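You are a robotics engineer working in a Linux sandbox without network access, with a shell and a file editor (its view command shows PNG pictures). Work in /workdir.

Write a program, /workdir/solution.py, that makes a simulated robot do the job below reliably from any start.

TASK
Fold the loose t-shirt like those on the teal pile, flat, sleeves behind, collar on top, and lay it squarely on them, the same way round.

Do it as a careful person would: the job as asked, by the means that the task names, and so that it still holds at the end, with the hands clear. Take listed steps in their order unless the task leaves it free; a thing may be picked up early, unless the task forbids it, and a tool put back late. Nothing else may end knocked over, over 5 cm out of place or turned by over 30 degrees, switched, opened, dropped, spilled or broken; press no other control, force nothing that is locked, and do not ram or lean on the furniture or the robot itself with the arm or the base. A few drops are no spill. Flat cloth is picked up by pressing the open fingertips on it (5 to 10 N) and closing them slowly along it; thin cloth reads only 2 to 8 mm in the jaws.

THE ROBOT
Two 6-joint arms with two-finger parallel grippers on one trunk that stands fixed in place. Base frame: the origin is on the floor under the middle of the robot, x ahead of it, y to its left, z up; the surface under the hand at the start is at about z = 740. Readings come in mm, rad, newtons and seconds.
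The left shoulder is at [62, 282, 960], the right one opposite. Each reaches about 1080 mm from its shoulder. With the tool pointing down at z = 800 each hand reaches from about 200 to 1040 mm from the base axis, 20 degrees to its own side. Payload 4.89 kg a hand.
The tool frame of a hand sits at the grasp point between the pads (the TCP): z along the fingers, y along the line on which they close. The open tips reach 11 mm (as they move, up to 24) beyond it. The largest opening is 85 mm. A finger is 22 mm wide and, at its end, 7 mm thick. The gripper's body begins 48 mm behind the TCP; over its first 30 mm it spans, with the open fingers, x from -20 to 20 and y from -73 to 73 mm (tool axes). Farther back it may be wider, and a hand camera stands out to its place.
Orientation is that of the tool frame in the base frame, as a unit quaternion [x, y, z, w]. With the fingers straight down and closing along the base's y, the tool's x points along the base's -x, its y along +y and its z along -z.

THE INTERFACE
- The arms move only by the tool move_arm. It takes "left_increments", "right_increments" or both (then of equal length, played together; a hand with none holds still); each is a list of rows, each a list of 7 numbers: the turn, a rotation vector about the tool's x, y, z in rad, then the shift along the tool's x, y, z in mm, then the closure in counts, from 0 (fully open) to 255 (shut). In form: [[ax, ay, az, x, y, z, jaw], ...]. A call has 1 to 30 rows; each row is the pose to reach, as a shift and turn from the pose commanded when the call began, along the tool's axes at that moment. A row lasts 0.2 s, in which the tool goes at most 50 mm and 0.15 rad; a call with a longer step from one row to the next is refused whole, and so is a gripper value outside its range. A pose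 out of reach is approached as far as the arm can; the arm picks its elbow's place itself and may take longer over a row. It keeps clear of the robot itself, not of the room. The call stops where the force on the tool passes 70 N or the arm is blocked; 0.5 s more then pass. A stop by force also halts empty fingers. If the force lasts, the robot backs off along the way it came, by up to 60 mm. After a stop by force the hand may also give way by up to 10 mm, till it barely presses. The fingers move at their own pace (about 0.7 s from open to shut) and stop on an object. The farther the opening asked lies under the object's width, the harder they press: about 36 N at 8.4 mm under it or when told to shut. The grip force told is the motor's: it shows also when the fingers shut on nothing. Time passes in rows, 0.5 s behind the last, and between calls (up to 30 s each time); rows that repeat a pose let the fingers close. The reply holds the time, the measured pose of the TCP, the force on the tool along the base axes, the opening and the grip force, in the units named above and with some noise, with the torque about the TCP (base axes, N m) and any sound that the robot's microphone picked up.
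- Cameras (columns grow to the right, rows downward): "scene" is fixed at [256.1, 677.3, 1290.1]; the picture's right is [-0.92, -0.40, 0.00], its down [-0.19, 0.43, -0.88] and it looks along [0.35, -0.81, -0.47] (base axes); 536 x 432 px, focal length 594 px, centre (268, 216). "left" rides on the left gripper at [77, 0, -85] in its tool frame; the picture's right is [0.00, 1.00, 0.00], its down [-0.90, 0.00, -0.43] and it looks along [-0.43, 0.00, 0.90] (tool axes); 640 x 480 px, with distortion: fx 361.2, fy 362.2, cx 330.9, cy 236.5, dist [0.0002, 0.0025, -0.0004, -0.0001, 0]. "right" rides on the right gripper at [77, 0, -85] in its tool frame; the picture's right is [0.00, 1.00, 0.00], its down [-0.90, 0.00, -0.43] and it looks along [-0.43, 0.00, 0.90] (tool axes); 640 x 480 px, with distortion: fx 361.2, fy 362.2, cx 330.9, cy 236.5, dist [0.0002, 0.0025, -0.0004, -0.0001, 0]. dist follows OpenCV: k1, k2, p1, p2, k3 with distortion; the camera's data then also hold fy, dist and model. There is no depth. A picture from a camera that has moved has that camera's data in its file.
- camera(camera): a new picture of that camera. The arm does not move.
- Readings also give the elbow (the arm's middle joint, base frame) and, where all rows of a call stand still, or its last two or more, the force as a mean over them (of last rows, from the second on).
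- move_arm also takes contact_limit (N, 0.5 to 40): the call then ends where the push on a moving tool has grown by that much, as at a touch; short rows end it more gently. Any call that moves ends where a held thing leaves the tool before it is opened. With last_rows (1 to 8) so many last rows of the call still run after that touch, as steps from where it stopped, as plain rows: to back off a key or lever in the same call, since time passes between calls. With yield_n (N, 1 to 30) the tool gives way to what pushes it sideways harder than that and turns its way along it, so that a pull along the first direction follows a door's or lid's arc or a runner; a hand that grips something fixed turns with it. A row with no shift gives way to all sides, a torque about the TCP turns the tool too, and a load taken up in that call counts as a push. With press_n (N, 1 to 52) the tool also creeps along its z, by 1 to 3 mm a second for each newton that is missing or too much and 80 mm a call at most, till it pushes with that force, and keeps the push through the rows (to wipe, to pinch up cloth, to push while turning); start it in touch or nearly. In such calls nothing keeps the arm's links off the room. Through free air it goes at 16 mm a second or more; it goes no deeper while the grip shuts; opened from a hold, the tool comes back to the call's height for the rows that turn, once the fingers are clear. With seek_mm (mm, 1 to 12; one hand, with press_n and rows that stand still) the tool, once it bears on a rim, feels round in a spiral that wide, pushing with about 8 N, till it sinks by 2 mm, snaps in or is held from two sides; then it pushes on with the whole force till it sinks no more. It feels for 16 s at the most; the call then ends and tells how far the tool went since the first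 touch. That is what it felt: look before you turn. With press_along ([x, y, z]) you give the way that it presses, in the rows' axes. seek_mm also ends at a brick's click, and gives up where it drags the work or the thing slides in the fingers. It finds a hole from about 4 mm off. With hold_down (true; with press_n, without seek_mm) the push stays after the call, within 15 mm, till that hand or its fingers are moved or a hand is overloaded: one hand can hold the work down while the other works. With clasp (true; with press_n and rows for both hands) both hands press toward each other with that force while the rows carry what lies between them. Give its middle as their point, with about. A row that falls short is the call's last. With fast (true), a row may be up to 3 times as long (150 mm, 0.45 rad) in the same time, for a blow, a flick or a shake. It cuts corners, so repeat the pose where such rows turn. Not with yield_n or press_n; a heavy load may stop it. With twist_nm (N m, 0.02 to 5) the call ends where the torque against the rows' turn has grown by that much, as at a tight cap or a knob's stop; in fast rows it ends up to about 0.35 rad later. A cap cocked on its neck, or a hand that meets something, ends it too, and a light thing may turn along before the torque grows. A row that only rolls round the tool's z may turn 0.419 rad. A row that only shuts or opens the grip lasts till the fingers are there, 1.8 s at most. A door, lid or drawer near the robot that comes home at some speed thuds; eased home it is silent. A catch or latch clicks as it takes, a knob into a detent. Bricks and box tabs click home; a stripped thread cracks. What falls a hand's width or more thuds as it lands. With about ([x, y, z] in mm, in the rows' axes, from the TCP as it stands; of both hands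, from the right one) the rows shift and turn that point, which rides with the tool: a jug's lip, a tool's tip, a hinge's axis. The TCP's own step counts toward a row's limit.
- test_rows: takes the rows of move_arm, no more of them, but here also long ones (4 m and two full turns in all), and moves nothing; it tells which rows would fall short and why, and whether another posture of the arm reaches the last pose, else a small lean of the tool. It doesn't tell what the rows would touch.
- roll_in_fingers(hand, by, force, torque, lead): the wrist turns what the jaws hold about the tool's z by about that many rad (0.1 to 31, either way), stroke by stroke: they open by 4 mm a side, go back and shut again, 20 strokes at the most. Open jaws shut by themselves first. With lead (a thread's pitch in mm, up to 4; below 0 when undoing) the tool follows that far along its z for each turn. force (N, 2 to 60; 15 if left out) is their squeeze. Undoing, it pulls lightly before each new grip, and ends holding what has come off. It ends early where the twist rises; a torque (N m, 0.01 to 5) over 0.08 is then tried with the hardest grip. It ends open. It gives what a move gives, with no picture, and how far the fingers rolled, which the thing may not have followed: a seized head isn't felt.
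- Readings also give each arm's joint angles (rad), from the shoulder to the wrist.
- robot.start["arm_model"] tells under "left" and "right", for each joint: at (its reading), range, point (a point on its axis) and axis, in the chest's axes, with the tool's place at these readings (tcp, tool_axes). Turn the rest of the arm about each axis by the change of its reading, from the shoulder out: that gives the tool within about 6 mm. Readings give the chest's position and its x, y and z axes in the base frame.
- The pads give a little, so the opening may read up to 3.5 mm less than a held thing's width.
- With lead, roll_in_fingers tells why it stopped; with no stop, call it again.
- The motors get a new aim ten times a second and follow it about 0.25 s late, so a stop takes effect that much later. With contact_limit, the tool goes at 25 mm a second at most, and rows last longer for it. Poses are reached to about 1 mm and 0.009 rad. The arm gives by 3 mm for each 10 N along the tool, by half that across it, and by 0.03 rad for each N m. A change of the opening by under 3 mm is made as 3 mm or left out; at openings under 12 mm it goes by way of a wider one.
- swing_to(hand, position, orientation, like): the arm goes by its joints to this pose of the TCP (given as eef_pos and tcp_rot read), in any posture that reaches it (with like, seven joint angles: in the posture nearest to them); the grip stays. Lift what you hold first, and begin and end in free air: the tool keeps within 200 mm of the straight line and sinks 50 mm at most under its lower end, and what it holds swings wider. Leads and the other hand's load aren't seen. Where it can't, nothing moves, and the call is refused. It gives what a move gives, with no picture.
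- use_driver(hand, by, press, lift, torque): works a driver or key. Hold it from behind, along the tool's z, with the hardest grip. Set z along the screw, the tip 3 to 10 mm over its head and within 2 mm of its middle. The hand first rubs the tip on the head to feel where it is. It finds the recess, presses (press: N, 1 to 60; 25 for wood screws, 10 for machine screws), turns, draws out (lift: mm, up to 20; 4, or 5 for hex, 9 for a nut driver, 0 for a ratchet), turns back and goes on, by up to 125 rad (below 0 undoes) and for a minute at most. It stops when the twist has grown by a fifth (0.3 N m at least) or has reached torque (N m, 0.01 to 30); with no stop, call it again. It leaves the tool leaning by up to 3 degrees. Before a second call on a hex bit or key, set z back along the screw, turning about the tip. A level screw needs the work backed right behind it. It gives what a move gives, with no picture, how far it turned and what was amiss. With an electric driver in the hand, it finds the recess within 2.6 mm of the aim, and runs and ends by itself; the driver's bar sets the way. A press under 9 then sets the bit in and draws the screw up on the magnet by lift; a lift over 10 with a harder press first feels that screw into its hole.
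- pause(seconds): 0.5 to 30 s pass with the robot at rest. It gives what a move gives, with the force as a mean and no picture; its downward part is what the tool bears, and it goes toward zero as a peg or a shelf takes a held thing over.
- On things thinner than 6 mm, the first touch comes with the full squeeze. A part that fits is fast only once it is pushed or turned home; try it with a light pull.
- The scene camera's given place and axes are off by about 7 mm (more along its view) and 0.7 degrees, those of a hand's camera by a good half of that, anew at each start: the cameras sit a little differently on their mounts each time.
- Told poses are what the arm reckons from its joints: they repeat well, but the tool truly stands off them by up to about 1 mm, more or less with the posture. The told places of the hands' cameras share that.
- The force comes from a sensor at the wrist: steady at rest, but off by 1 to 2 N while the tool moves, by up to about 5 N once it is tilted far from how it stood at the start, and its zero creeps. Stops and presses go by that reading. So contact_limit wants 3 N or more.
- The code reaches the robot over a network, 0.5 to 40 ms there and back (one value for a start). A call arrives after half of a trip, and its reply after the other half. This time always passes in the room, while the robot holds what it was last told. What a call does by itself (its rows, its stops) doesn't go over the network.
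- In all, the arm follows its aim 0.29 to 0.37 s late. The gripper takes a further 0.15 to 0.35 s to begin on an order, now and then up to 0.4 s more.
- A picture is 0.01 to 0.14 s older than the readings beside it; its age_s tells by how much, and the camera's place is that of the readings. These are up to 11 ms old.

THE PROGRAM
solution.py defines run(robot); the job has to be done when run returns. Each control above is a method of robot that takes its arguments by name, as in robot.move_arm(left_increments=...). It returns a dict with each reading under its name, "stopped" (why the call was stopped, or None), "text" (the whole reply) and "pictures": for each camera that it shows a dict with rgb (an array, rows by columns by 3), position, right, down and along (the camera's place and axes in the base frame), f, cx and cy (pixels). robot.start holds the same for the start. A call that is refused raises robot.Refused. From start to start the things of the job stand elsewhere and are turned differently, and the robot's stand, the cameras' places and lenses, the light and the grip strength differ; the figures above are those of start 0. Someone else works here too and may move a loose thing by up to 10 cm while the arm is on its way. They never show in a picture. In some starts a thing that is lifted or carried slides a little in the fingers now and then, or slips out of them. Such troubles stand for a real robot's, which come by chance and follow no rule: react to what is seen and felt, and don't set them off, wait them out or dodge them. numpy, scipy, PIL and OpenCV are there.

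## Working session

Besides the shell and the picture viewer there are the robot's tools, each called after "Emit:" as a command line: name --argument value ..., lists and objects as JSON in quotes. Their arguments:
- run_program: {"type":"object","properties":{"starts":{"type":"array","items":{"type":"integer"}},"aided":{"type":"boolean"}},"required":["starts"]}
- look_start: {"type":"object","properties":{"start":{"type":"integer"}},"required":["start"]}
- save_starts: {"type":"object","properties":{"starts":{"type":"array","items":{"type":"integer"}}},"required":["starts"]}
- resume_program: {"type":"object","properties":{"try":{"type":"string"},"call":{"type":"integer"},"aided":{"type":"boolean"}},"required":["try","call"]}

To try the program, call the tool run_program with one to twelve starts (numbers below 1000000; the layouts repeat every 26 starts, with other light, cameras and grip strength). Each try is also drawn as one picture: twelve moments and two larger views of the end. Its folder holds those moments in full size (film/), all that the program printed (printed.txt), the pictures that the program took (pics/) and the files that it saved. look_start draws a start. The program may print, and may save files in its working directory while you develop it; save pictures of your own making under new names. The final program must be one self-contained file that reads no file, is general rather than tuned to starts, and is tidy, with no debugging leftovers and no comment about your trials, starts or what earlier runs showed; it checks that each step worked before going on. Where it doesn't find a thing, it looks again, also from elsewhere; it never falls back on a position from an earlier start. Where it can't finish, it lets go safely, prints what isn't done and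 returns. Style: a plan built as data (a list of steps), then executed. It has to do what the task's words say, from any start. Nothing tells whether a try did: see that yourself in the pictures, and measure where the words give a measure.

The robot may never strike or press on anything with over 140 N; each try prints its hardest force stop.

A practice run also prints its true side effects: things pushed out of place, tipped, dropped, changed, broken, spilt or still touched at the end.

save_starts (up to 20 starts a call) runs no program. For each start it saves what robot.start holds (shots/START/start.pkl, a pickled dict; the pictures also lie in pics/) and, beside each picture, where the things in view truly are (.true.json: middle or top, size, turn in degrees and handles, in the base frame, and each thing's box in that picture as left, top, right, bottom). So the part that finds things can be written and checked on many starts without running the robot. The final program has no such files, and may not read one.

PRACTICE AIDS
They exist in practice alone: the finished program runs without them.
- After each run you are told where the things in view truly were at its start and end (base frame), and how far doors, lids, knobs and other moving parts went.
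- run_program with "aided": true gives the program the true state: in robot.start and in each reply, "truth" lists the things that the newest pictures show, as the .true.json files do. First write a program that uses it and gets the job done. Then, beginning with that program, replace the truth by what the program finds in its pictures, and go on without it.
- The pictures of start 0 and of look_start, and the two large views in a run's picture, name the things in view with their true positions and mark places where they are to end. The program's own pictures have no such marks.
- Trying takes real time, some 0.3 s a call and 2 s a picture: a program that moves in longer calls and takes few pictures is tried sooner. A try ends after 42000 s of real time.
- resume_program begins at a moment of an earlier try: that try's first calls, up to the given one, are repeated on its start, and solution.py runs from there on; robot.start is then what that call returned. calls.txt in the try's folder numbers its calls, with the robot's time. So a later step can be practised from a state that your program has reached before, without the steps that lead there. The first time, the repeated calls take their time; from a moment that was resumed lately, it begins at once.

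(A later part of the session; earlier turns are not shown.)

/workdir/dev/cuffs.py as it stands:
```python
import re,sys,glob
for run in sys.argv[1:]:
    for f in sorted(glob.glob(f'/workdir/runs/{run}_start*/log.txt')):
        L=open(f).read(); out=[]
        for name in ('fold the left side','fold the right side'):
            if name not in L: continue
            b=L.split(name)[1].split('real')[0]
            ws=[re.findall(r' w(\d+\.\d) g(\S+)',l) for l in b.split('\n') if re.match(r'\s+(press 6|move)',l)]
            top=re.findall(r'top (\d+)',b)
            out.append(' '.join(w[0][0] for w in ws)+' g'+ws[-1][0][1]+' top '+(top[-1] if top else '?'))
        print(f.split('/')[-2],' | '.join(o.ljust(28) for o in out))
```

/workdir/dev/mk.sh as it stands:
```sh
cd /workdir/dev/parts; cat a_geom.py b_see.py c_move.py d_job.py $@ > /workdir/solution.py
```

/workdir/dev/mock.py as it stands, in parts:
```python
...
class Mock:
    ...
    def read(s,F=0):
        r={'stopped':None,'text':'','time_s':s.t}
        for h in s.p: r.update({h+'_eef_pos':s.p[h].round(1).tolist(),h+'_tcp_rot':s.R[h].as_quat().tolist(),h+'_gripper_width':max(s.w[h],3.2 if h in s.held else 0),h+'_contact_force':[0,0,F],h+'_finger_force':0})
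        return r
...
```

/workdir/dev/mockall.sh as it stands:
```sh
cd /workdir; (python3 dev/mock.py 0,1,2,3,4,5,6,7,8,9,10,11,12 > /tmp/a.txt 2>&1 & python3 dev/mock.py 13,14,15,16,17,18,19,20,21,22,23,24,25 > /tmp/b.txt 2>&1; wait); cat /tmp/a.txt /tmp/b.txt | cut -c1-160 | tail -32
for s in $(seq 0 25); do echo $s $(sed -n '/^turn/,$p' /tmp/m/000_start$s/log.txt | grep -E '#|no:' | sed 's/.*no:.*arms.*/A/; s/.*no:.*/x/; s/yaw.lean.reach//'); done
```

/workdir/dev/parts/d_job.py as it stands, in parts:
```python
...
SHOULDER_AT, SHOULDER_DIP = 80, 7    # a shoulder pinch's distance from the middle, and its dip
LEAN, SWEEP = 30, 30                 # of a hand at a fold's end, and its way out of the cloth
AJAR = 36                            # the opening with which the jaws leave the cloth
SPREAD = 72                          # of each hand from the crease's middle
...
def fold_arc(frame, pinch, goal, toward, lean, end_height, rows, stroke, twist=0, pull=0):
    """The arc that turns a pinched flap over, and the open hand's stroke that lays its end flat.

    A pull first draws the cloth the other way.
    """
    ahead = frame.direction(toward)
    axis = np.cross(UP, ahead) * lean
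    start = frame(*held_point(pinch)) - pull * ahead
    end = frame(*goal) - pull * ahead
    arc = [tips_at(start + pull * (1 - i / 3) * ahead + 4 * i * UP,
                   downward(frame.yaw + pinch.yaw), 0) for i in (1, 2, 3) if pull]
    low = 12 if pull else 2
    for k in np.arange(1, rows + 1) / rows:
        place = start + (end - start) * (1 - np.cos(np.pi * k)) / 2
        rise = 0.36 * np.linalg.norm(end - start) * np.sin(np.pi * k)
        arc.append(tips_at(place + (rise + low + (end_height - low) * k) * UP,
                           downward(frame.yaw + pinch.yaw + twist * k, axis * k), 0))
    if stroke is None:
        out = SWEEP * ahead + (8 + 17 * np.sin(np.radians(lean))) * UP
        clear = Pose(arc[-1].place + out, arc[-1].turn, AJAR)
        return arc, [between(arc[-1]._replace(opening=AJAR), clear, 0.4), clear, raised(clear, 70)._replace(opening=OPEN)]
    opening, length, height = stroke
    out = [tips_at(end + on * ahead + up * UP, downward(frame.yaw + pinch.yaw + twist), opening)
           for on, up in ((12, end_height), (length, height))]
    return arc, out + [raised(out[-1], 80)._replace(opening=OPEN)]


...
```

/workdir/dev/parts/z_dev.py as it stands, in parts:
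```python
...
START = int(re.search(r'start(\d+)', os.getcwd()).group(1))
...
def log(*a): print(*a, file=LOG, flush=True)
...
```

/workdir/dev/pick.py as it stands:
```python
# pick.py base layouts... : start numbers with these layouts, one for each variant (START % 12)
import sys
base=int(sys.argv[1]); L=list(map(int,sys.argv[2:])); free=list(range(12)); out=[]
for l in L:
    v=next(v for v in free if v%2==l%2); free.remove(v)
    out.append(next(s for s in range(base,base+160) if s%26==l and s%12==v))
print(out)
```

View /workdir/dev/t.png

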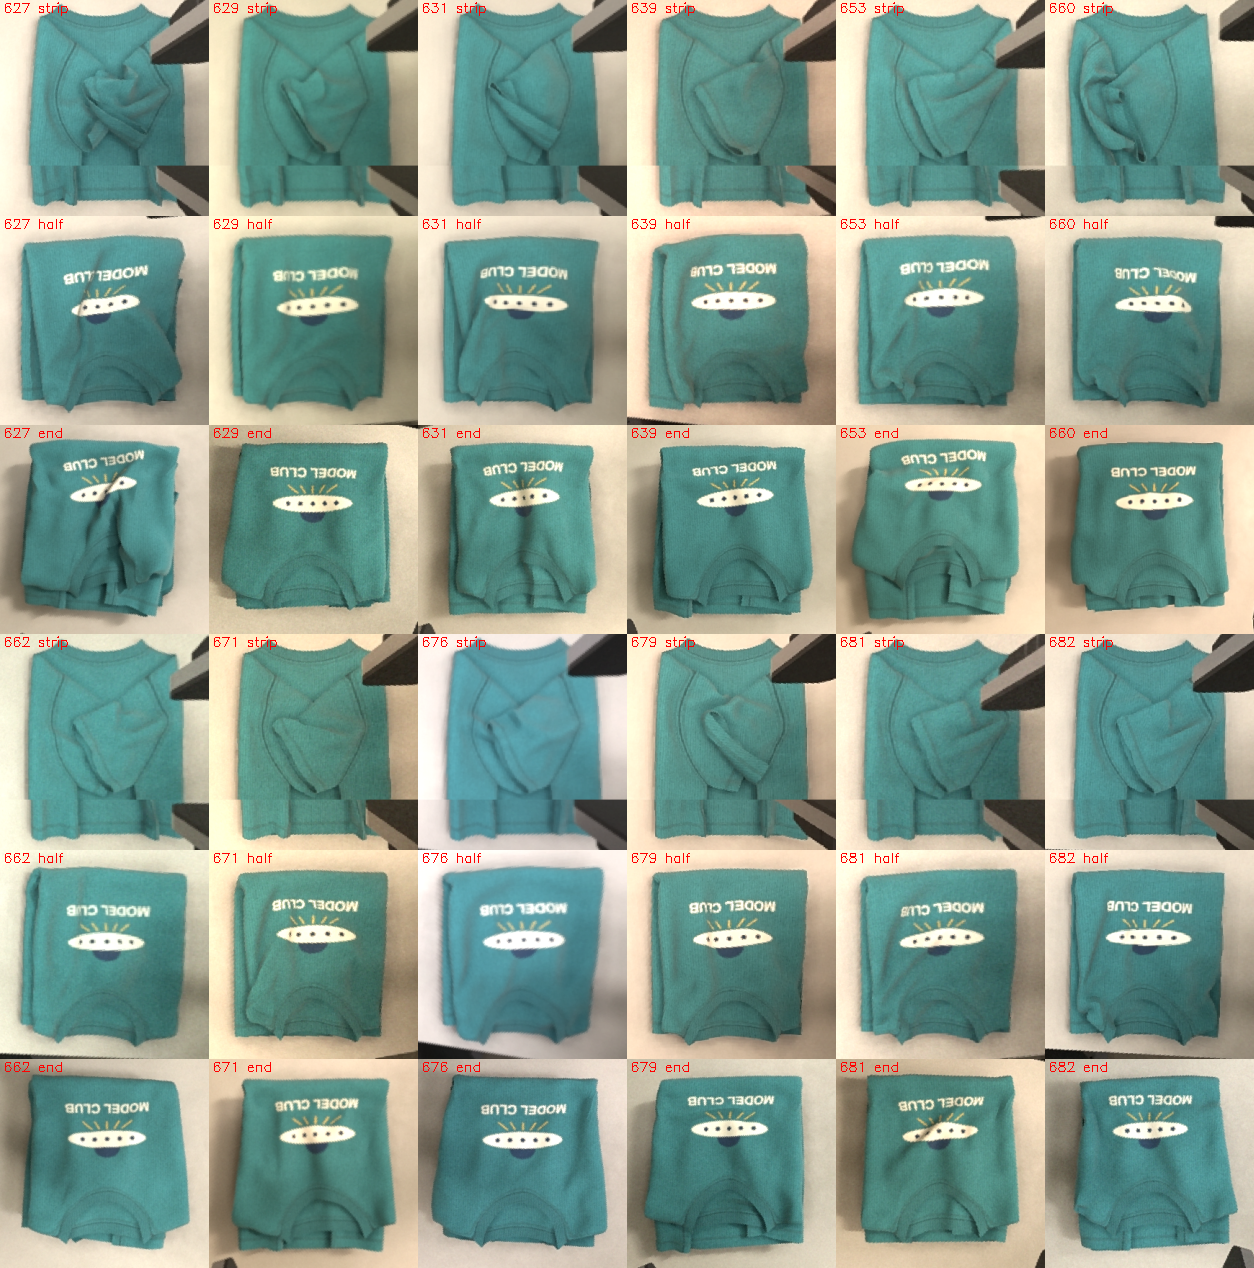

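```bash
cd /workdir; python3 - <<'E'
p='dev/parts/d_job.py'; s=open(p).read()
a=s.index("    if stroke is None:"); b=s.index("    opening, length, height = stroke")
s=s[:a]+s[b:]
s=s.replace("LEAN, SWEEP = 30, 30                 # of a hand at a fold's end, and its way out of the cloth\n","LEAN = 30                            # of a hand at a fold's end\n")
s=s.replace("AJAR = 36                            # the opening with which the jaws leave the cloth","AJAR = 36                            # the opening with which the jaws leave the crease")
open(p,'w').write(s)
E
cat > dev/parts/z_var.py <<'E'
V = START % 12
CUFF_JAWS = [(24, 7), (27, 5)][(V // 2) % 2]
SHOULDER_JAWS, SHOULDER_DIP = [((42, 6), 6), ((38, 8), 7), ((36, 6), 7)][V % 3]
COLLAR_SLACK = -16
FAR_STANCES = ((10, 15, 10), (22, 15, 10), (32, 15, 10), (42, 15, 10), (53, 15, 10), (65, 18, 10), (70, 32, 10), (70, 48, 10))
log('variant', CUFF_JAWS, SHOULDER_JAWS, SHOULDER_DIP)
E
sh dev/mk.sh z_dev.py z_var.py; time sh dev/mockall.sh; python3 dev/pick.py 840 3 3 3 3 5 7 18 18 10 10 8 4
```

```text
Stopped: the shirt does not lie squarely on the pile. Not done: check that it lies squarely
4 t=158 [-147. -104.] [111. 104.] []
Stopped: the shirt does not lie squarely on the pile. Not done: check that it lies squarely
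5 t=156 [-146. -105.] [112. 104.] []
Stopped: the shirt does not lie squarely on the pile. Not done: check that it lies squarely
6 t=157 [-145. -104.] [112. 103.] []
Stopped: the shirt does not lie squarely on the pile. Not done: check that it lies squarely
7 t=156 [-145. -104.] [112. 103.] []
8 t=167 [-144. -104.] [113. 105.] []
9 t=155 [-145. -103.] [112. 103.] []
Stopped: the shirt does not lie squarely on the pile. Not done: check that it lies squarely
10 t=160 [-146. -104.] [111. 104.] []
11 t=155 [-145. -103.] [113. 103.] []
12 t=155 [-145. -106.] [113. 103.] []
13 t=156 [-146. -106.] [112. 105.] []
Stopped: the shirt does not lie squarely on the pile. Not done: check that it lies squarely
14 t=158 [-146. -104.] [112. 105.] []
15 t=158 [-145. -103.] [112. 104.] []
16 t=166 [-145. -104.] [112. 105.] []
17 t=155 [-144. -104.] [114. 104.] []
18 t=157 [-146. -104.] [112. 103.] []
19 t=156 [-145. -104.] [113. 103.] []
Stopped: the shirt does not lie squarely on the pile. Not done: check that it lies squarely
20 t=159 [-146. -104.] [111. 104.] []
Stopped: the shirt does not lie squarely on the pile. Not done: check that it lies squarely
21 t=159 [-147. -104.] [111. 103.] []
Stopped: the shirt does not lie squarely on the pile. Not done: check that it lies squarely
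22 t=156 [-147. -105.] [111. 103.] []
23 t=156 [-146. -104.] [113. 105.] []
Stopped: the shirt does not lie squarely on the pile. Not done: check that it lies squarely
24 t=158 [-146. -104.] [113. 103.] []
25 t=154 [-146. -106.] [111. 103.] []
0 # turn [494. 97.] -> [ 462. -149. 18. -102.] # turn [474. 93.] -> [ 442. -152. 18. -102.] # far [10. 15. 10.] near [ 0. 10. 10.] # far [10. 15. 10.] near [ 0. 10. 10.] # far [10. 15. 10.] near [ 0. 10. 10.]
1 # turn [546. 85.] -> [ 503. -152. 18. -102.] # turn [527. 86.] -> [ 484. -151. 18. -102.] # far [10. 15. 10.] near [ 0. 10. 10.] # far [10. 15. 10.] near [ 0. 10. 10.] # far [10. 15. 10.] near [ 0. 10. 10.]
2 # turn [554. 132.] -> [ 512. -106. 18. -102.] # turn [534. 134.] -> [ 492. -104. 18. -102.] x x # far [32. 15. 10.] near [ 0. 10. 10.] x x # far [32. 15. 10.] near [ 0. 10. 10.] x x # far [32. 15. 10.] near [ 0. 10. 10.] # STOP the shirt does not lie squarely on the pile
3 # turn [453. -28.] -> [417. 216. 18. 102.] # turn [433. -26.] -> [397. 218. 18. 102.] x x x x x # far [65. 18. 10.] near [ 0. 10. 10.] x x x x x # far [65. 18. 10.] near [ 0. 10. 10.] x x x x x # far [65. 18. 10.] near [ 0. 10. 10.]
4 # turn [445. 92.] -> [ 408. -150. 18. -102.] # turn [426. 93.] -> [ 389. -150. 18. -102.] A A A A # far [10. 15. 10.] near [-15. 10. 10.] A A A A # far [10. 15. 10.] near [-15. 10. 10.] A A A A # far [10. 15. 10.] near [-15. 10. 10.] # STOP the shirt does not lie squarely on the pile
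5 # turn [501. -25.] -> [466. 220. 18. 102.] # turn [482. -22.] -> [447. 222. 18. 102.] A A # far [10. 15. 10.] near [ 0. 25. -5.] A A # far [10. 15. 10.] near [ 0. 25. -5.] A A # far [10. 15. 10.] near [ 0. 25. -5.] # STOP the shirt does not lie squarely on the pile
6 # turn [486. 18.] -> [446. 258. 18. 102.] # turn [466. 17.] -> [427. 258. 18. 102.] x x # far [32. 15. 10.] near [ 0. 10. 10.] x x # far [32. 15. 10.] near [ 0. 10. 10.] x x # far [32. 15. 10.] near [ 0. 10. 10.] # STOP the shirt does not lie squarely on the pile
7 # turn [569. -5.] -> [530. 236. 18. 102.] # turn [550. -4.] -> [511. 237. 18. 102.] x # far [22. 15. 10.] near [ 0. 10. 10.] x # far [22. 15. 10.] near [ 0. 10. 10.] x # far [22. 15. 10.] near [ 0. 10. 10.] # STOP the shirt does not lie squarely on the pile
8 # turn [539. 114.] -> [ 532. -129. 18. -94.] # turn [518. 112.] -> [ 512. -131. 18. -94.] # far [10. 15. 10.] near [ 0. 10. 10.] # far [10. 15. 10.] near [ 0. 10. 10.] # far [10. 15. 10.] near [ 0. 10. 10.]
9 # turn [579. 106.] -> [ 534. -128. 18. -102.] # turn [560. 110.] -> [ 514. -124. 18. -102.] x # far [22. 15. 10.] near [ 0. 10. 10.] x # far [22. 15. 10.] near [ 0. 10. 10.] x # far [22. 15. 10.] near [ 0. 10. 10.]
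10 # turn [437. -89.] -> [399. 153. 18. 102.] # turn [417. -88.] -> [379. 153. 18. 102.] x x x x x A A A A A A A A A A A A A A A A A A A A A A A # far [70. 32. 10.] near [-15. 34. 10.] x x x x x A A A A A A A A A A A A A A A A A A A A A A A # far [70. 32. 10.] near [-15. 34. 10.] x x x x x A A A A A A A A A A A A A A A A A A A A A A A # far [70. 32. 10.] near [-15. 34. 10.] # STOP the shirt does not lie squarely on the pile
11 x x x # turn [519. 99.] -> [ 452. -104. 18. -102.] x x x # turn [499. 98.] -> [ 433. -104. 18. -102.] # far [10. 15. 10.] near [ 0. 10. 10.] # far [10. 15. 10.] near [ 0. 10. 10.] # far [10. 15. 10.] near [ 0. 10. 10.]
12 x x # turn [549. 32.] -> [482. 271. 18. 110.] # turn [529. 33.] -> [490. 274. 18. 102.] x x x x # far [42. 15. 10.] near [ 0. 22. 10.] x x x x # far [42. 15. 10.] near [ 0. 22. 10.] x x x x # far [42. 15. 10.] near [ 0. 22. 10.]
13 x x x # turn [518. 144.] -> [ 453. -60. 18. -102.] x x x # turn [499. 141.] -> [ 433. -62. 18. -102.] x x # far [10. 15. 10.] near [ 0. 25. -5.] x x # far [10. 15. 10.] near [ 0. 25. -5.] x x # far [10. 15. 10.] near [ 0. 25. -5.]
14 # turn [507. 92.] -> [ 465. -145. 18. -102.] # turn [488. 95.] -> [ 446. -143. 18. -102.] # far [10. 15. 10.] near [ 0. 10. 10.] # far [10. 15. 10.] near [ 0. 10. 10.] # far [10. 15. 10.] near [ 0. 10. 10.] # STOP the shirt does not lie squarely on the pile
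15 # turn [485. 63.] -> [ 440. -171. 18. -102.] # turn [465. 68.] -> [ 420. -167. 18. -102.] x # far [22. 15. 10.] near [ 0. 10. 10.] x # far [22. 15. 10.] near [ 0. 10. 10.] x # far [22. 15. 10.] near [ 0. 10. 10.]
16 x x # turn [520. 63.] -> [449. 296. 18. 110.] x x # turn [501. 59.] -> [429. 293. 18. 110.] # far [10. 15. 10.] near [ 0. 10. 10.] # far [10. 15. 10.] near [ 0. 10. 10.] # far [10. 15. 10.] near [ 0. 10. 10.]
17 # turn [558. 80.] -> [ 524. -165. 18. -102.] # turn [539. 78.] -> [ 505. -167. 18. -102.] x # far [22. 15. 10.] near [ 0. 10. 10.] x # far [22. 15. 10.] near [ 0. 10. 10.] x # far [22. 15. 10.] near [ 0. 10. 10.]
18 # turn [510. 51.] -> [ 466. -185. 18. -102.] # turn [490. 54.] -> [ 446. -181. 18. -102.] x x x x # far [53. 15. 10.] near [ 0. 10. 10.] x x x x # far [53. 15. 10.] near [ 0. 10. 10.] x x x x # far [53. 15. 10.] near [ 0. 10. 10.]
19 # turn [501. 72.] -> [ 469. -174. 18. -102.] # turn [481. 69.] -> [ 449. -177. 18. -102.] # far [10. 15. 10.] near [ 0. 10. 10.] # far [10. 15. 10.] near [ 0. 10. 10.] # far [10. 15. 10.] near [ 0. 10. 10.]
20 # turn [552. 146.] -> [ 513. -95. 18. -102.] # turn [532. 146.] -> [ 493. -95. 18. -102.] # far [10. 15. 10.] near [ 0. 10. 10.] # far [10. 15. 10.] near [ 0. 10. 10.] # far [10. 15. 10.] near [ 0. 10. 10.] # STOP the shirt does not lie squarely on the pile
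21 # turn [503. 41.] -> [ 458. -194. 18. -102.] # turn [483. 45.] -> [ 438. -190. 18. -102.] x x # far [32. 15. 10.] near [ 0. 10. 10.] x x # far [32. 15. 10.] near [ 0. 10. 10.] x x # far [32. 15. 10.] near [ 0. 10. 10.] # STOP the shirt does not lie squarely on the pile
22 # turn [524. 21.] -> [482. 260. 18. 102.] # turn [504. 19.] -> [463. 258. 18. 102.] A A A A # far [10. 15. 10.] near [-15. 10. 10.] A A A A # far [10. 15. 10.] near [-15. 10. 10.] A A A A # far [10. 15. 10.] near [-15. 10. 10.] # STOP the shirt does not lie squarely on the pile
23 # turn [571. 159.] -> [ 529. -78. 18. -102.] # turn [551. 162.] -> [ 509. -76. 18. -102.] x # far [22. 15. 10.] near [ 0. 10. 10.] x # far [22. 15. 10.] near [ 0. 10. 10.] x # far [22. 15. 10.] near [ 0. 10. 10.]
24 # turn [442. 28.] -> [407. 272. 18. 102.] # turn [422. 31.] -> [387. 275. 18. 102.] x x # far [32. 15. 10.] near [ 0. 10. 10.] x x # far [32. 15. 10.] near [ 0. 10. 10.] x x # far [32. 15. 10.] near [ 0. 10. 10.] # STOP the shirt does not lie squarely on the pile
25 # turn [464. -21.] -> [420. 215. 18. 102.] # turn [443. -23.] -> [400. 213. 18. 102.] A A # far [10. 15. 10.] near [ 0. 25. -5.] A A # far [10. 15. 10.] near [ 0. 25. -5.] A A # far [10. 15. 10.] near [ 0. 25. -5.]
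[913, 939, 965, 991, 993, 995, 876, 902, 868, 894, 944, 862]
real	4m10.361s
user	7m14.006s
sys	0m12.375s
```

```bash
cd /workdir; sed -i 's/^FAR_STANCES.*/FAR_STANCES = [(lean, tilt, 10) for lean, tilt in ((10, 15), (22, 15), (25, 22), (32, 15), (42, 15), (30, 34), (53, 15), (45, 34), (65, 18), (60, 40), (70, 48))]/' dev/parts/z_var.py; sh dev/mk.sh z_dev.py z_var.py; python3 dev/mock.py 10; grep '#' /tmp/m/000_start10/log.txt
```

```text
Stopped: the shirt does not lie squarely on the pile. Not done: check that it lies squarely
10 t=157 [-147. -104.] [111. 104.] []
   # turn [437. -89.] -> [399. 153.  18. 102.]
   # turn [417. -88.] -> [379. 153.  18. 102.]
   # far [30. 34. 10.] near [-15.  10.  10.]
   # far [30. 34. 10.] near [-15.  10.  10.]
   # far [30. 34. 10.] near [-15.  10.  10.]
   # STOP the shirt does not lie squarely on the pile
```

Emit:
run_program --starts '[913,939,965,991,993,995,876,902,868,894,944,862]' --aided true

```text
start 913: the program ran to its end; ended at 133 s after 107 calls; force stops 0; side effects: none; picture: runs/022_start913/film.png
truly, at the start (base frame, mm): teal t-shirt middle [497.0, -31.0, 742.0], its own corners (two of the hem, then the upper outer ends) [[224.0, -192.0, 742.0], [252.0, 172.0, 742.0], [645.0, 233.0, 743.0], [602.0, -314.0, 743.0]], the middle of its top edge [720.0, -48.0, 742.0], 100% lying open; folded teal t-shirt middle [499.0, -508.0, 771.0], turned -112.0 degrees; folded teal t-shirt middle [509.0, -505.0, 750.0], turned -114.0 degrees
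truly, at the end (base frame, mm): teal t-shirt middle [487.0, -504.0, 794.0], its own corners (two of the hem, then the upper outer ends) [[592.0, -552.0, 796.0], [579.0, -570.0, 796.0], [525.0, -446.0, 797.0], [528.0, -519.0, 788.0]], the middle of its top edge [590.0, -542.0, 797.0], 28% lying open; folded teal t-shirt middle [499.0, -508.0, 771.0], turned -112.0 degrees; folded teal t-shirt middle [509.0, -505.0, 750.0], turned -114.0 degrees

start 939: the program ran to its end; ended at 132 s after 107 calls; force stops 0; side effects: none; picture: runs/022_start939/film.png
truly, at the start (base frame, mm): teal t-shirt middle [497.0, -31.0, 742.0], its own corners (two of the hem, then the upper outer ends) [[224.0, -192.0, 742.0], [252.0, 171.0, 742.0], [645.0, 233.0, 743.0], [602.0, -314.0, 743.0]], the middle of its top edge [720.0, -48.0, 742.0], 100% lying open; folded teal t-shirt middle [499.0, -508.0, 771.0], turned -112.0 degrees; folded teal t-shirt middle [509.0, -505.0, 750.0], turned -114.0 degrees
truly, at the end (base frame, mm): teal t-shirt middle [489.0, -514.0, 792.0], its own corners (two of the hem, then the upper outer ends) [[614.0, -526.0, 792.0], [586.0, -603.0, 794.0], [551.0, -552.0, 786.0], [513.0, -455.0, 790.0]], the middle of its top edge [590.0, -547.0, 788.0], 30% lying open; folded teal t-shirt middle [499.0, -508.0, 771.0], turned -112.0 degrees; folded teal t-shirt middle [509.0, -505.0, 750.0], turned -114.0 degrees

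start 965: the program ran to its end; ended at 134 s after 105 calls; force stops 0; side effects: none; picture: runs/022_start965/film.png
truly, at the start (base frame, mm): teal t-shirt middle [497.0, -31.0, 742.0], its own corners (two of the hem, then the upper outer ends) [[224.0, -192.0, 742.0], [252.0, 171.0, 742.0], [645.0, 233.0, 743.0], [602.0, -314.0, 743.0]], the middle of its top edge [720.0, -48.0, 742.0], 100% lying open; folded teal t-shirt middle [499.0, -508.0, 771.0], turned -112.0 degrees; folded teal t-shirt middle [509.0, -505.0, 750.0], turned -114.0 degrees
truly, at the end (base frame, mm): teal t-shirt middle [480.0, -505.0, 794.0], its own corners (two of the hem, then the upper outer ends) [[597.0, -518.0, 796.0], [566.0, -608.0, 802.0], [538.0, -522.0, 787.0], [498.0, -508.0, 788.0]], the middle of its top edge [583.0, -534.0, 791.0], 29% lying open; folded teal t-shirt middle [499.0, -508.0, 771.0], turned -112.0 degrees; folded teal t-shirt middle [509.0, -505.0, 750.0], turned -114.0 degrees

start 991: the program ran to its end; ended at 128 s after 104 calls; force stops 0; side effects: none; picture: runs/022_start991/film.png
truly, at the start (base frame, mm): teal t-shirt middle [497.0, -31.0, 742.0], its own corners (two of the hem, then the upper outer ends) [[224.0, -192.0, 742.0], [252.0, 172.0, 742.0], [645.0, 233.0, 743.0], [602.0, -314.0, 743.0]], the middle of its top edge [720.0, -48.0, 742.0], 100% lying open; folded teal t-shirt middle [499.0, -508.0, 771.0], turned -112.0 degrees; folded teal t-shirt middle [509.0, -505.0, 750.0], turned -114.0 degrees
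truly, at the end (base frame, mm): teal t-shirt middle [486.0, -506.0, 794.0], its own corners (two of the hem, then the upper outer ends) [[604.0, -519.0, 793.0], [577.0, -587.0, 791.0], [534.0, -488.0, 807.0], [511.0, -437.0, 791.0]], the middle of its top edge [591.0, -553.0, 790.0], 28% lying open; folded teal t-shirt middle [499.0, -508.0, 771.0], turned -112.0 degrees; folded teal t-shirt middle [509.0, -505.0, 750.0], turned -114.0 degrees

start 993: the program ran to its end; ended at 130 s after 100 calls; force stops 0; side effects: none; picture: runs/022_start993/film.png
truly, at the start (base frame, mm): teal t-shirt middle [547.0, -29.0, 742.0], its own corners (two of the hem, then the upper outer ends) [[271.0, -186.0, 742.0], [306.0, 177.0, 742.0], [699.0, 232.0, 743.0], [647.0, -314.0, 743.0]], the middle of its top edge [770.0, -50.0, 742.0], 100% lying open; folded teal t-shirt middle [431.0, -449.0, 771.0], turned -78.0 degrees; folded teal t-shirt middle [442.0, -436.0, 750.0], turned -80.0 degrees
truly, at the end (base frame, mm): teal t-shirt middle [416.0, -455.0, 793.0], its own corners (two of the hem, then the upper outer ends) [[528.0, -385.0, 792.0], [543.0, -490.0, 792.0], [437.0, -398.0, 799.0], [415.0, -429.0, 786.0]], the middle of its top edge [529.0, -435.0, 789.0], 28% lying open; folded teal t-shirt middle [431.0, -449.0, 771.0], turned -78.0 degrees; folded teal t-shirt middle [442.0, -436.0, 750.0], turned -80.0 degrees

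start 995: the program ran to its end; ended at 134 s after 98 calls; force stops 0; side effects: none; picture: runs/022_start995/film.png
truly, at the start (base frame, mm): teal t-shirt middle [613.0, -5.0, 742.0], its own corners (two of the hem, then the upper outer ends) [[355.0, -189.0, 742.0], [352.0, 176.0, 743.0], [738.0, 270.0, 743.0], [742.0, -278.0, 743.0]], the middle of its top edge [837.0, -3.0, 742.0], 100% lying open; folded teal t-shirt middle [439.0, -443.0, 771.0], turned -106.0 degrees; folded teal t-shirt middle [449.0, -444.0, 750.0], turned -109.0 degrees
truly, at the end (base frame, mm): teal t-shirt middle [426.0, -441.0, 793.0], its own corners (two of the hem, then the upper outer ends) [[540.0, -449.0, 790.0], [535.0, -522.0, 796.0], [467.0, -402.0, 806.0], [421.0, -395.0, 790.0]], the middle of its top edge [537.0, -470.0, 789.0], 28% lying open

start 876: the program ran to its end; ended at 131 s after 102 calls; force stops 0; side effects: none; picture: runs/022_start876/film.png
truly, at the start (base frame, mm): teal t-shirt middle [555.0, 44.0, 742.0], its own corners (two of the hem, then the upper outer ends) [[270.0, -96.0, 742.0], [327.0, 264.0, 742.0], [723.0, 295.0, 743.0], [637.0, -247.0, 743.0]], the middle of its top edge [776.0, 9.0, 742.0], 100% lying open; folded teal t-shirt middle [523.0, -460.0, 771.0], turned -110.0 degrees; folded teal t-shirt middle [533.0, -459.0, 750.0], turned -112.0 degrees
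truly, at the end (base frame, mm): teal t-shirt middle [511.0, -458.0, 793.0], its own corners (two of the hem, then the upper outer ends) [[620.0, -477.0, 791.0], [606.0, -542.0, 791.0], [572.0, -453.0, 798.0], [529.0, -409.0, 790.0]], the middle of its top edge [620.0, -493.0, 790.0], 28% lying open; folded teal t-shirt middle [523.0, -460.0, 771.0], turned -110.0 degrees; folded teal t-shirt middle [533.0, -459.0, 750.0], turned -112.0 degrees

start 902: the program ran to its end; ended at 131 s after 102 calls; force stops 0; side effects: none; picture: runs/022_start902/film.png
truly, at the start (base frame, mm): teal t-shirt middle [555.0, 44.0, 742.0], its own corners (two of the hem, then the upper outer ends) [[270.0, -96.0, 742.0], [327.0, 264.0, 742.0], [723.0, 295.0, 743.0], [637.0, -247.0, 743.0]], the middle of its top edge [776.0, 9.0, 742.0], 100% lying open; folded teal t-shirt middle [523.0, -460.0, 771.0], turned -110.0 degrees; folded teal t-shirt middle [533.0, -459.0, 750.0], turned -112.0 degrees
truly, at the end (base frame, mm): teal t-shirt middle [513.0, -451.0, 794.0], its own corners (two of the hem, then the upper outer ends) [[635.0, -470.0, 798.0], [612.0, -486.0, 797.0], [553.0, -412.0, 805.0], [530.0, -379.0, 791.0]], the middle of its top edge [622.0, -489.0, 797.0], 27% lying open; folded teal t-shirt middle [523.0, -460.0, 771.0], turned -110.0 degrees; folded teal t-shirt middle [533.0, -459.0, 750.0], turned -112.0 degrees

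start 868: the program ran to its end; ended at 133 s after 111 calls; force stops 0; side effects: none; picture: runs/022_start868/film.png
truly, at the start (base frame, mm): teal t-shirt middle [482.0, -89.0, 742.0], its own corners (two of the hem, then the upper outer ends) [[219.0, -267.0, 742.0], [226.0, 98.0, 742.0], [614.0, 183.0, 743.0], [604.0, -366.0, 743.0]], the middle of its top edge [706.0, -93.0, 742.0], 100% lying open; folded teal t-shirt middle [404.0, -559.0, 771.0], turned -92.0 degrees; folded teal t-shirt middle [413.0, -557.0, 750.0], turned -94.0 degrees
truly, at the end (base frame, mm): teal t-shirt middle [401.0, -571.0, 793.0], its own corners (two of the hem, then the upper outer ends) [[533.0, -562.0, 786.0], [491.0, -645.0, 795.0], [455.0, -539.0, 804.0], [428.0, -534.0, 789.0]], the middle of its top edge [519.0, -579.0, 791.0], 28% lying open
Stopped: the shirt is not in sight. Not done: lay the shirt on the pile; check that it lies squarely

start 894: the program ran to its end; ended at 130 s after 107 calls; force stops 0; side effects: none; picture: runs/022_start894/film.png
truly, at the start (base frame, mm): teal t-shirt middle [482.0, -89.0, 742.0], its own corners (two of the hem, then the upper outer ends) [[219.0, -267.0, 742.0], [226.0, 98.0, 742.0], [614.0, 183.0, 743.0], [604.0, -366.0, 743.0]], the middle of its top edge [706.0, -93.0, 742.0], 100% lying open
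truly, at the end (base frame, mm): teal t-shirt middle [386.0, -565.0, 793.0], its own corners (two of the hem, then the upper outer ends) [[477.0, -568.0, 792.0], [486.0, -608.0, 796.0], [442.0, -546.0, 795.0], [393.0, -497.0, 791.0]], the middle of its top edge [502.0, -561.0, 790.0], 28% lying open; folded teal t-shirt middle [404.0, -559.0, 771.0], turned -92.0 degrees; folded teal t-shirt middle [413.0, -557.0, 750.0], turned -94.0 degrees

start 944: the program ran to its end; ended at 147 s after 126 calls; force stops 0; side effects: none; picture: runs/022_start944/film.png
truly, at the start (base frame, mm): teal t-shirt middle [643.0, 125.0, 742.0], its own corners (two of the hem, then the upper outer ends) [[404.0, -84.0, 742.0], [365.0, 279.0, 743.0], [740.0, 411.0, 743.0], [798.0, -134.0, 743.0]], the middle of its top edge [866.0, 149.0, 742.0], 100% lying open; folded teal t-shirt middle [507.0, -329.0, 771.0], turned -94.0 degrees; folded teal t-shirt middle [516.0, -330.0, 750.0], turned -97.0 degrees
truly, at the end (base frame, mm): teal t-shirt middle [493.0, -328.0, 794.0], its own corners (two of the hem, then the upper outer ends) [[598.0, -329.0, 796.0], [606.0, -383.0, 791.0], [529.0, -283.0, 798.0], [487.0, -300.0, 795.0]], the middle of its top edge [614.0, -339.0, 792.0], 27% lying open; folded teal t-shirt middle [507.0, -329.0, 771.0], turned -94.0 degrees; folded teal t-shirt middle [516.0, -330.0, 750.0], turned -97.0 degrees

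start 862: the program ran to its end; ended at 130 s after 105 calls; force stops 0; side effects: none; picture: runs/022_start862/film.png
truly, at the start (base frame, mm): teal t-shirt middle [490.0, 96.0, 742.0], its own corners (two of the hem, then the upper outer ends) [[239.0, -99.0, 742.0], [222.0, 265.0, 742.0], [604.0, 376.0, 743.0], [630.0, -172.0, 743.0]], the middle of its top edge [714.0, 106.0, 742.0], 100% lying open; folded teal t-shirt middle [380.0, -396.0, 771.0], turned -83.0 degrees; folded teal t-shirt middle [392.0, -386.0, 750.0], turned -86.0 degrees
truly, at the end (base frame, mm): teal t-shirt middle [350.0, -398.0, 793.0], its own corners (two of the hem, then the upper outer ends) [[457.0, -357.0, 789.0], [459.0, -419.0, 790.0], [381.0, -357.0, 802.0], [372.0, -339.0, 790.0]], the middle of its top edge [467.0, -390.0, 789.0], 28% lying open; folded teal t-shirt middle [374.0, -397.0, 771.0], turned -83.0 degrees; folded teal t-shirt middle [387.0, -387.0, 750.0], turned -86.0 degrees
```

```bash
cd /workdir; S="913 939 965 991 993 995 876 902 868 894 944 862"; python3 dev/three.py 022 $S; for s in $S; do echo $s $(grep -h -E 'variant|# far' runs/022_start$s/log.txt); done; python3 dev/cuffs.py 022
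```

```text
913 -107/97 -113/93 -103/86 | 3.6 4.4 | tops [7, 22, 22, 36, 33, 74] neck [-112, 10, 6] [99, 4, 57] [[-109,-99],[108,-111],[83,113],[-114,98]] 5
939 -106/100 -111/102 -99/100 | 5.0 4.7 | tops [7, 21, 27, 34, 32, 75] neck [-117, 0, 7] [100, 2, 48] [[-110,-104],[116,-110],[119,99],[-117,100]] 5
965 -99/105 -104/107 -102/102 | 6.3 4.0 | tops [7, 23, 29, 35, 34, 79] neck [-116, -1, 5] [89, 9, 51] [[-121,-100],[106,-107],[104,96],[-120,98]] 5
991 -101/106 -110/105 -100/101 | 5.1 3.1 | tops [7, 20, 26, 36, 35, 74] neck [-118, 3, 5] [102, -6, 50] [[-119,-101],[104,-108],[93,103],[-119,100]] 5
993 -106/100 -109/100 -98/86 | 4.0 5.7 | tops [7, 26, 36, 36, 33, 74] neck [-113, 13, 5] [99, -5, 49] [[-121,98],[-124,-101],[98,-116],[105,103]] 5
995 -108/99 -109/100 -94/88 | 3.8 3.5 | tops [7, 25, 30, 40, 37, 77] neck [-108, 8, 8] [100, 5, 49] [[-121,-100],[111,-108],[104,101],[-120,98]] 5
876 -108/94 -110/100 -97/98 | 6.0 4.8 | tops [7, 33, 29, 44, 36, 74] neck [-118, -7, 3] [104, 4, 50] [[-118,-97],[104,-114],[110,94],[-116,102]] 5
902 -96/102 -101/104 -95/100 | 5.8 2.6 | tops [7, 19, 24, 36, 35, 77] neck [-119, -5, 6] [103, 7, 57] [[-118,-96],[96,-94],[114,101],[-112,101]] 5
868 -106/102 -111/102 -103/98 | 4.4 3.5 | tops [7, 19, 25, 41, 36, 82] neck [-121, 2, 2] [-650, 27, 51] [[-684,267],[-753,67],[-539,11],[-493,208]] 5 STOP the shirt is not in sight
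894 -101/111 -109/110 -99/102 | 5.2 5.2 | tops [7, 23, 27, 39, 32, 75] neck [-120, -2, 2] [96, 3, 50] [[-125,-105],[90,-117],[86,105],[-116,102]] 5
944 -107/100 -110/102 -100/96 | 4.9 4.9 | tops [7, 18, 30, 38, 33, 75] neck [-117, 5, -2] [106, -3, 52] [[-121,-99],[101,-113],[107,85],[-118,100]] 6
862 -105/103 -111/105 -102/100 | 6.0 6.0 | tops [7, 19, 39, 41, 38, 73] neck [-116, 5, 2] [88, -6, 49] [[-133,103],[-137,-104],[88,-103],[90,100]] 5
913 variant (24, 7) (38, 8) 7 # far [60. 40. 10.] near [ 0. 10. 10.]
939 variant (27, 5) (42, 6) 6 # far [60. 40. 10.] near [ 0. 10. 10.]
965 variant (24, 7) (36, 6) 7 # far [65. 18. 10.] near [ 0. 10. 10.]
991 variant (27, 5) (38, 8) 7 # far [65. 18. 10.] near [ 0. 10. 10.]
993 variant (24, 7) (42, 6) 6 # far [10. 15. 10.] near [-15. 10. 10.]
995 variant (27, 5) (36, 6) 7 # far [25. 22. 10.] near [ 0. 10. 10.]
876 variant (24, 7) (42, 6) 6 # far [53. 15. 10.] near [ 0. 10. 10.]
902 variant (27, 5) (36, 6) 7 # far [53. 15. 10.] near [ 0. 10. 10.]
868 variant (24, 7) (38, 8) 7 # far [30. 34. 10.] near [ 0. 25. -5.]
894 variant (27, 5) (42, 6) 6 # far [30. 34. 10.] near [-15. 10. 10.]
944 variant (24, 7) (36, 6) 7 # far [10. 15. 10.] near [ 0. 10. 10.]
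862 variant (27, 5) (38, 8) 7 # far [10. 15. 10.] near [-30. 10. 10.]
022_start862 4.3 4.3 4.1 g6.0 top 19      | 4.3 4.3 4.1 g4.4 top 39     
022_start868 4.4 4.4 4.0 g7.5 top 19      | 2.9 2.9 2.4 g40.8 top 25    
022_start876 3.2 2.8 2.8 g40.7 top 33     | 2.4 2.4 2.4 g40.9 top 29    
022_start894 3.6 3.6 3.2 g26.1 top 23     | 3.6 3.2 2.8 g36.0 top 27    
022_start902 5.1 5.1 4.8 g2.7 top 19      | 3.8 3.5 3.5 g23.1 top 24    
022_start913 3.2 3.2 2.9 g45.1 top 22     | 2.9 2.3 2.3 g45.1 top 22    
022_start939 4.0 4.0 3.6 g20.5 top 21     | 3.6 3.6 3.2 g20.9 top 27    
022_start944 3.2 2.9 2.9 g15.3 top 18     | 3.5 3.2 2.9 g37.0 top 30    
022_start965 3.6 3.1 2.7 g24.5 top 23     | 5.2 3.6 3.6 g24.9 top 29    
022_start991 4.7 4.7 3.1 g32.5 top 20     | 4.7 3.1 2.7 g32.7 top 26    
022_start993 3.1 3.1 2.7 g28.4 top 26     | 3.6 3.6 3.1 g9.3 top 36     
022_start995 3.1 3.1 2.8 g37.6 top 25     | 2.8 2.8 2.8 g37.6 top 30    [ WARN:0@1.525] global loadsave.cpp:275 findDecoder imread_('/workdir/runs/022_start868/end.png'): can't open/read file: check file path/integrity
```

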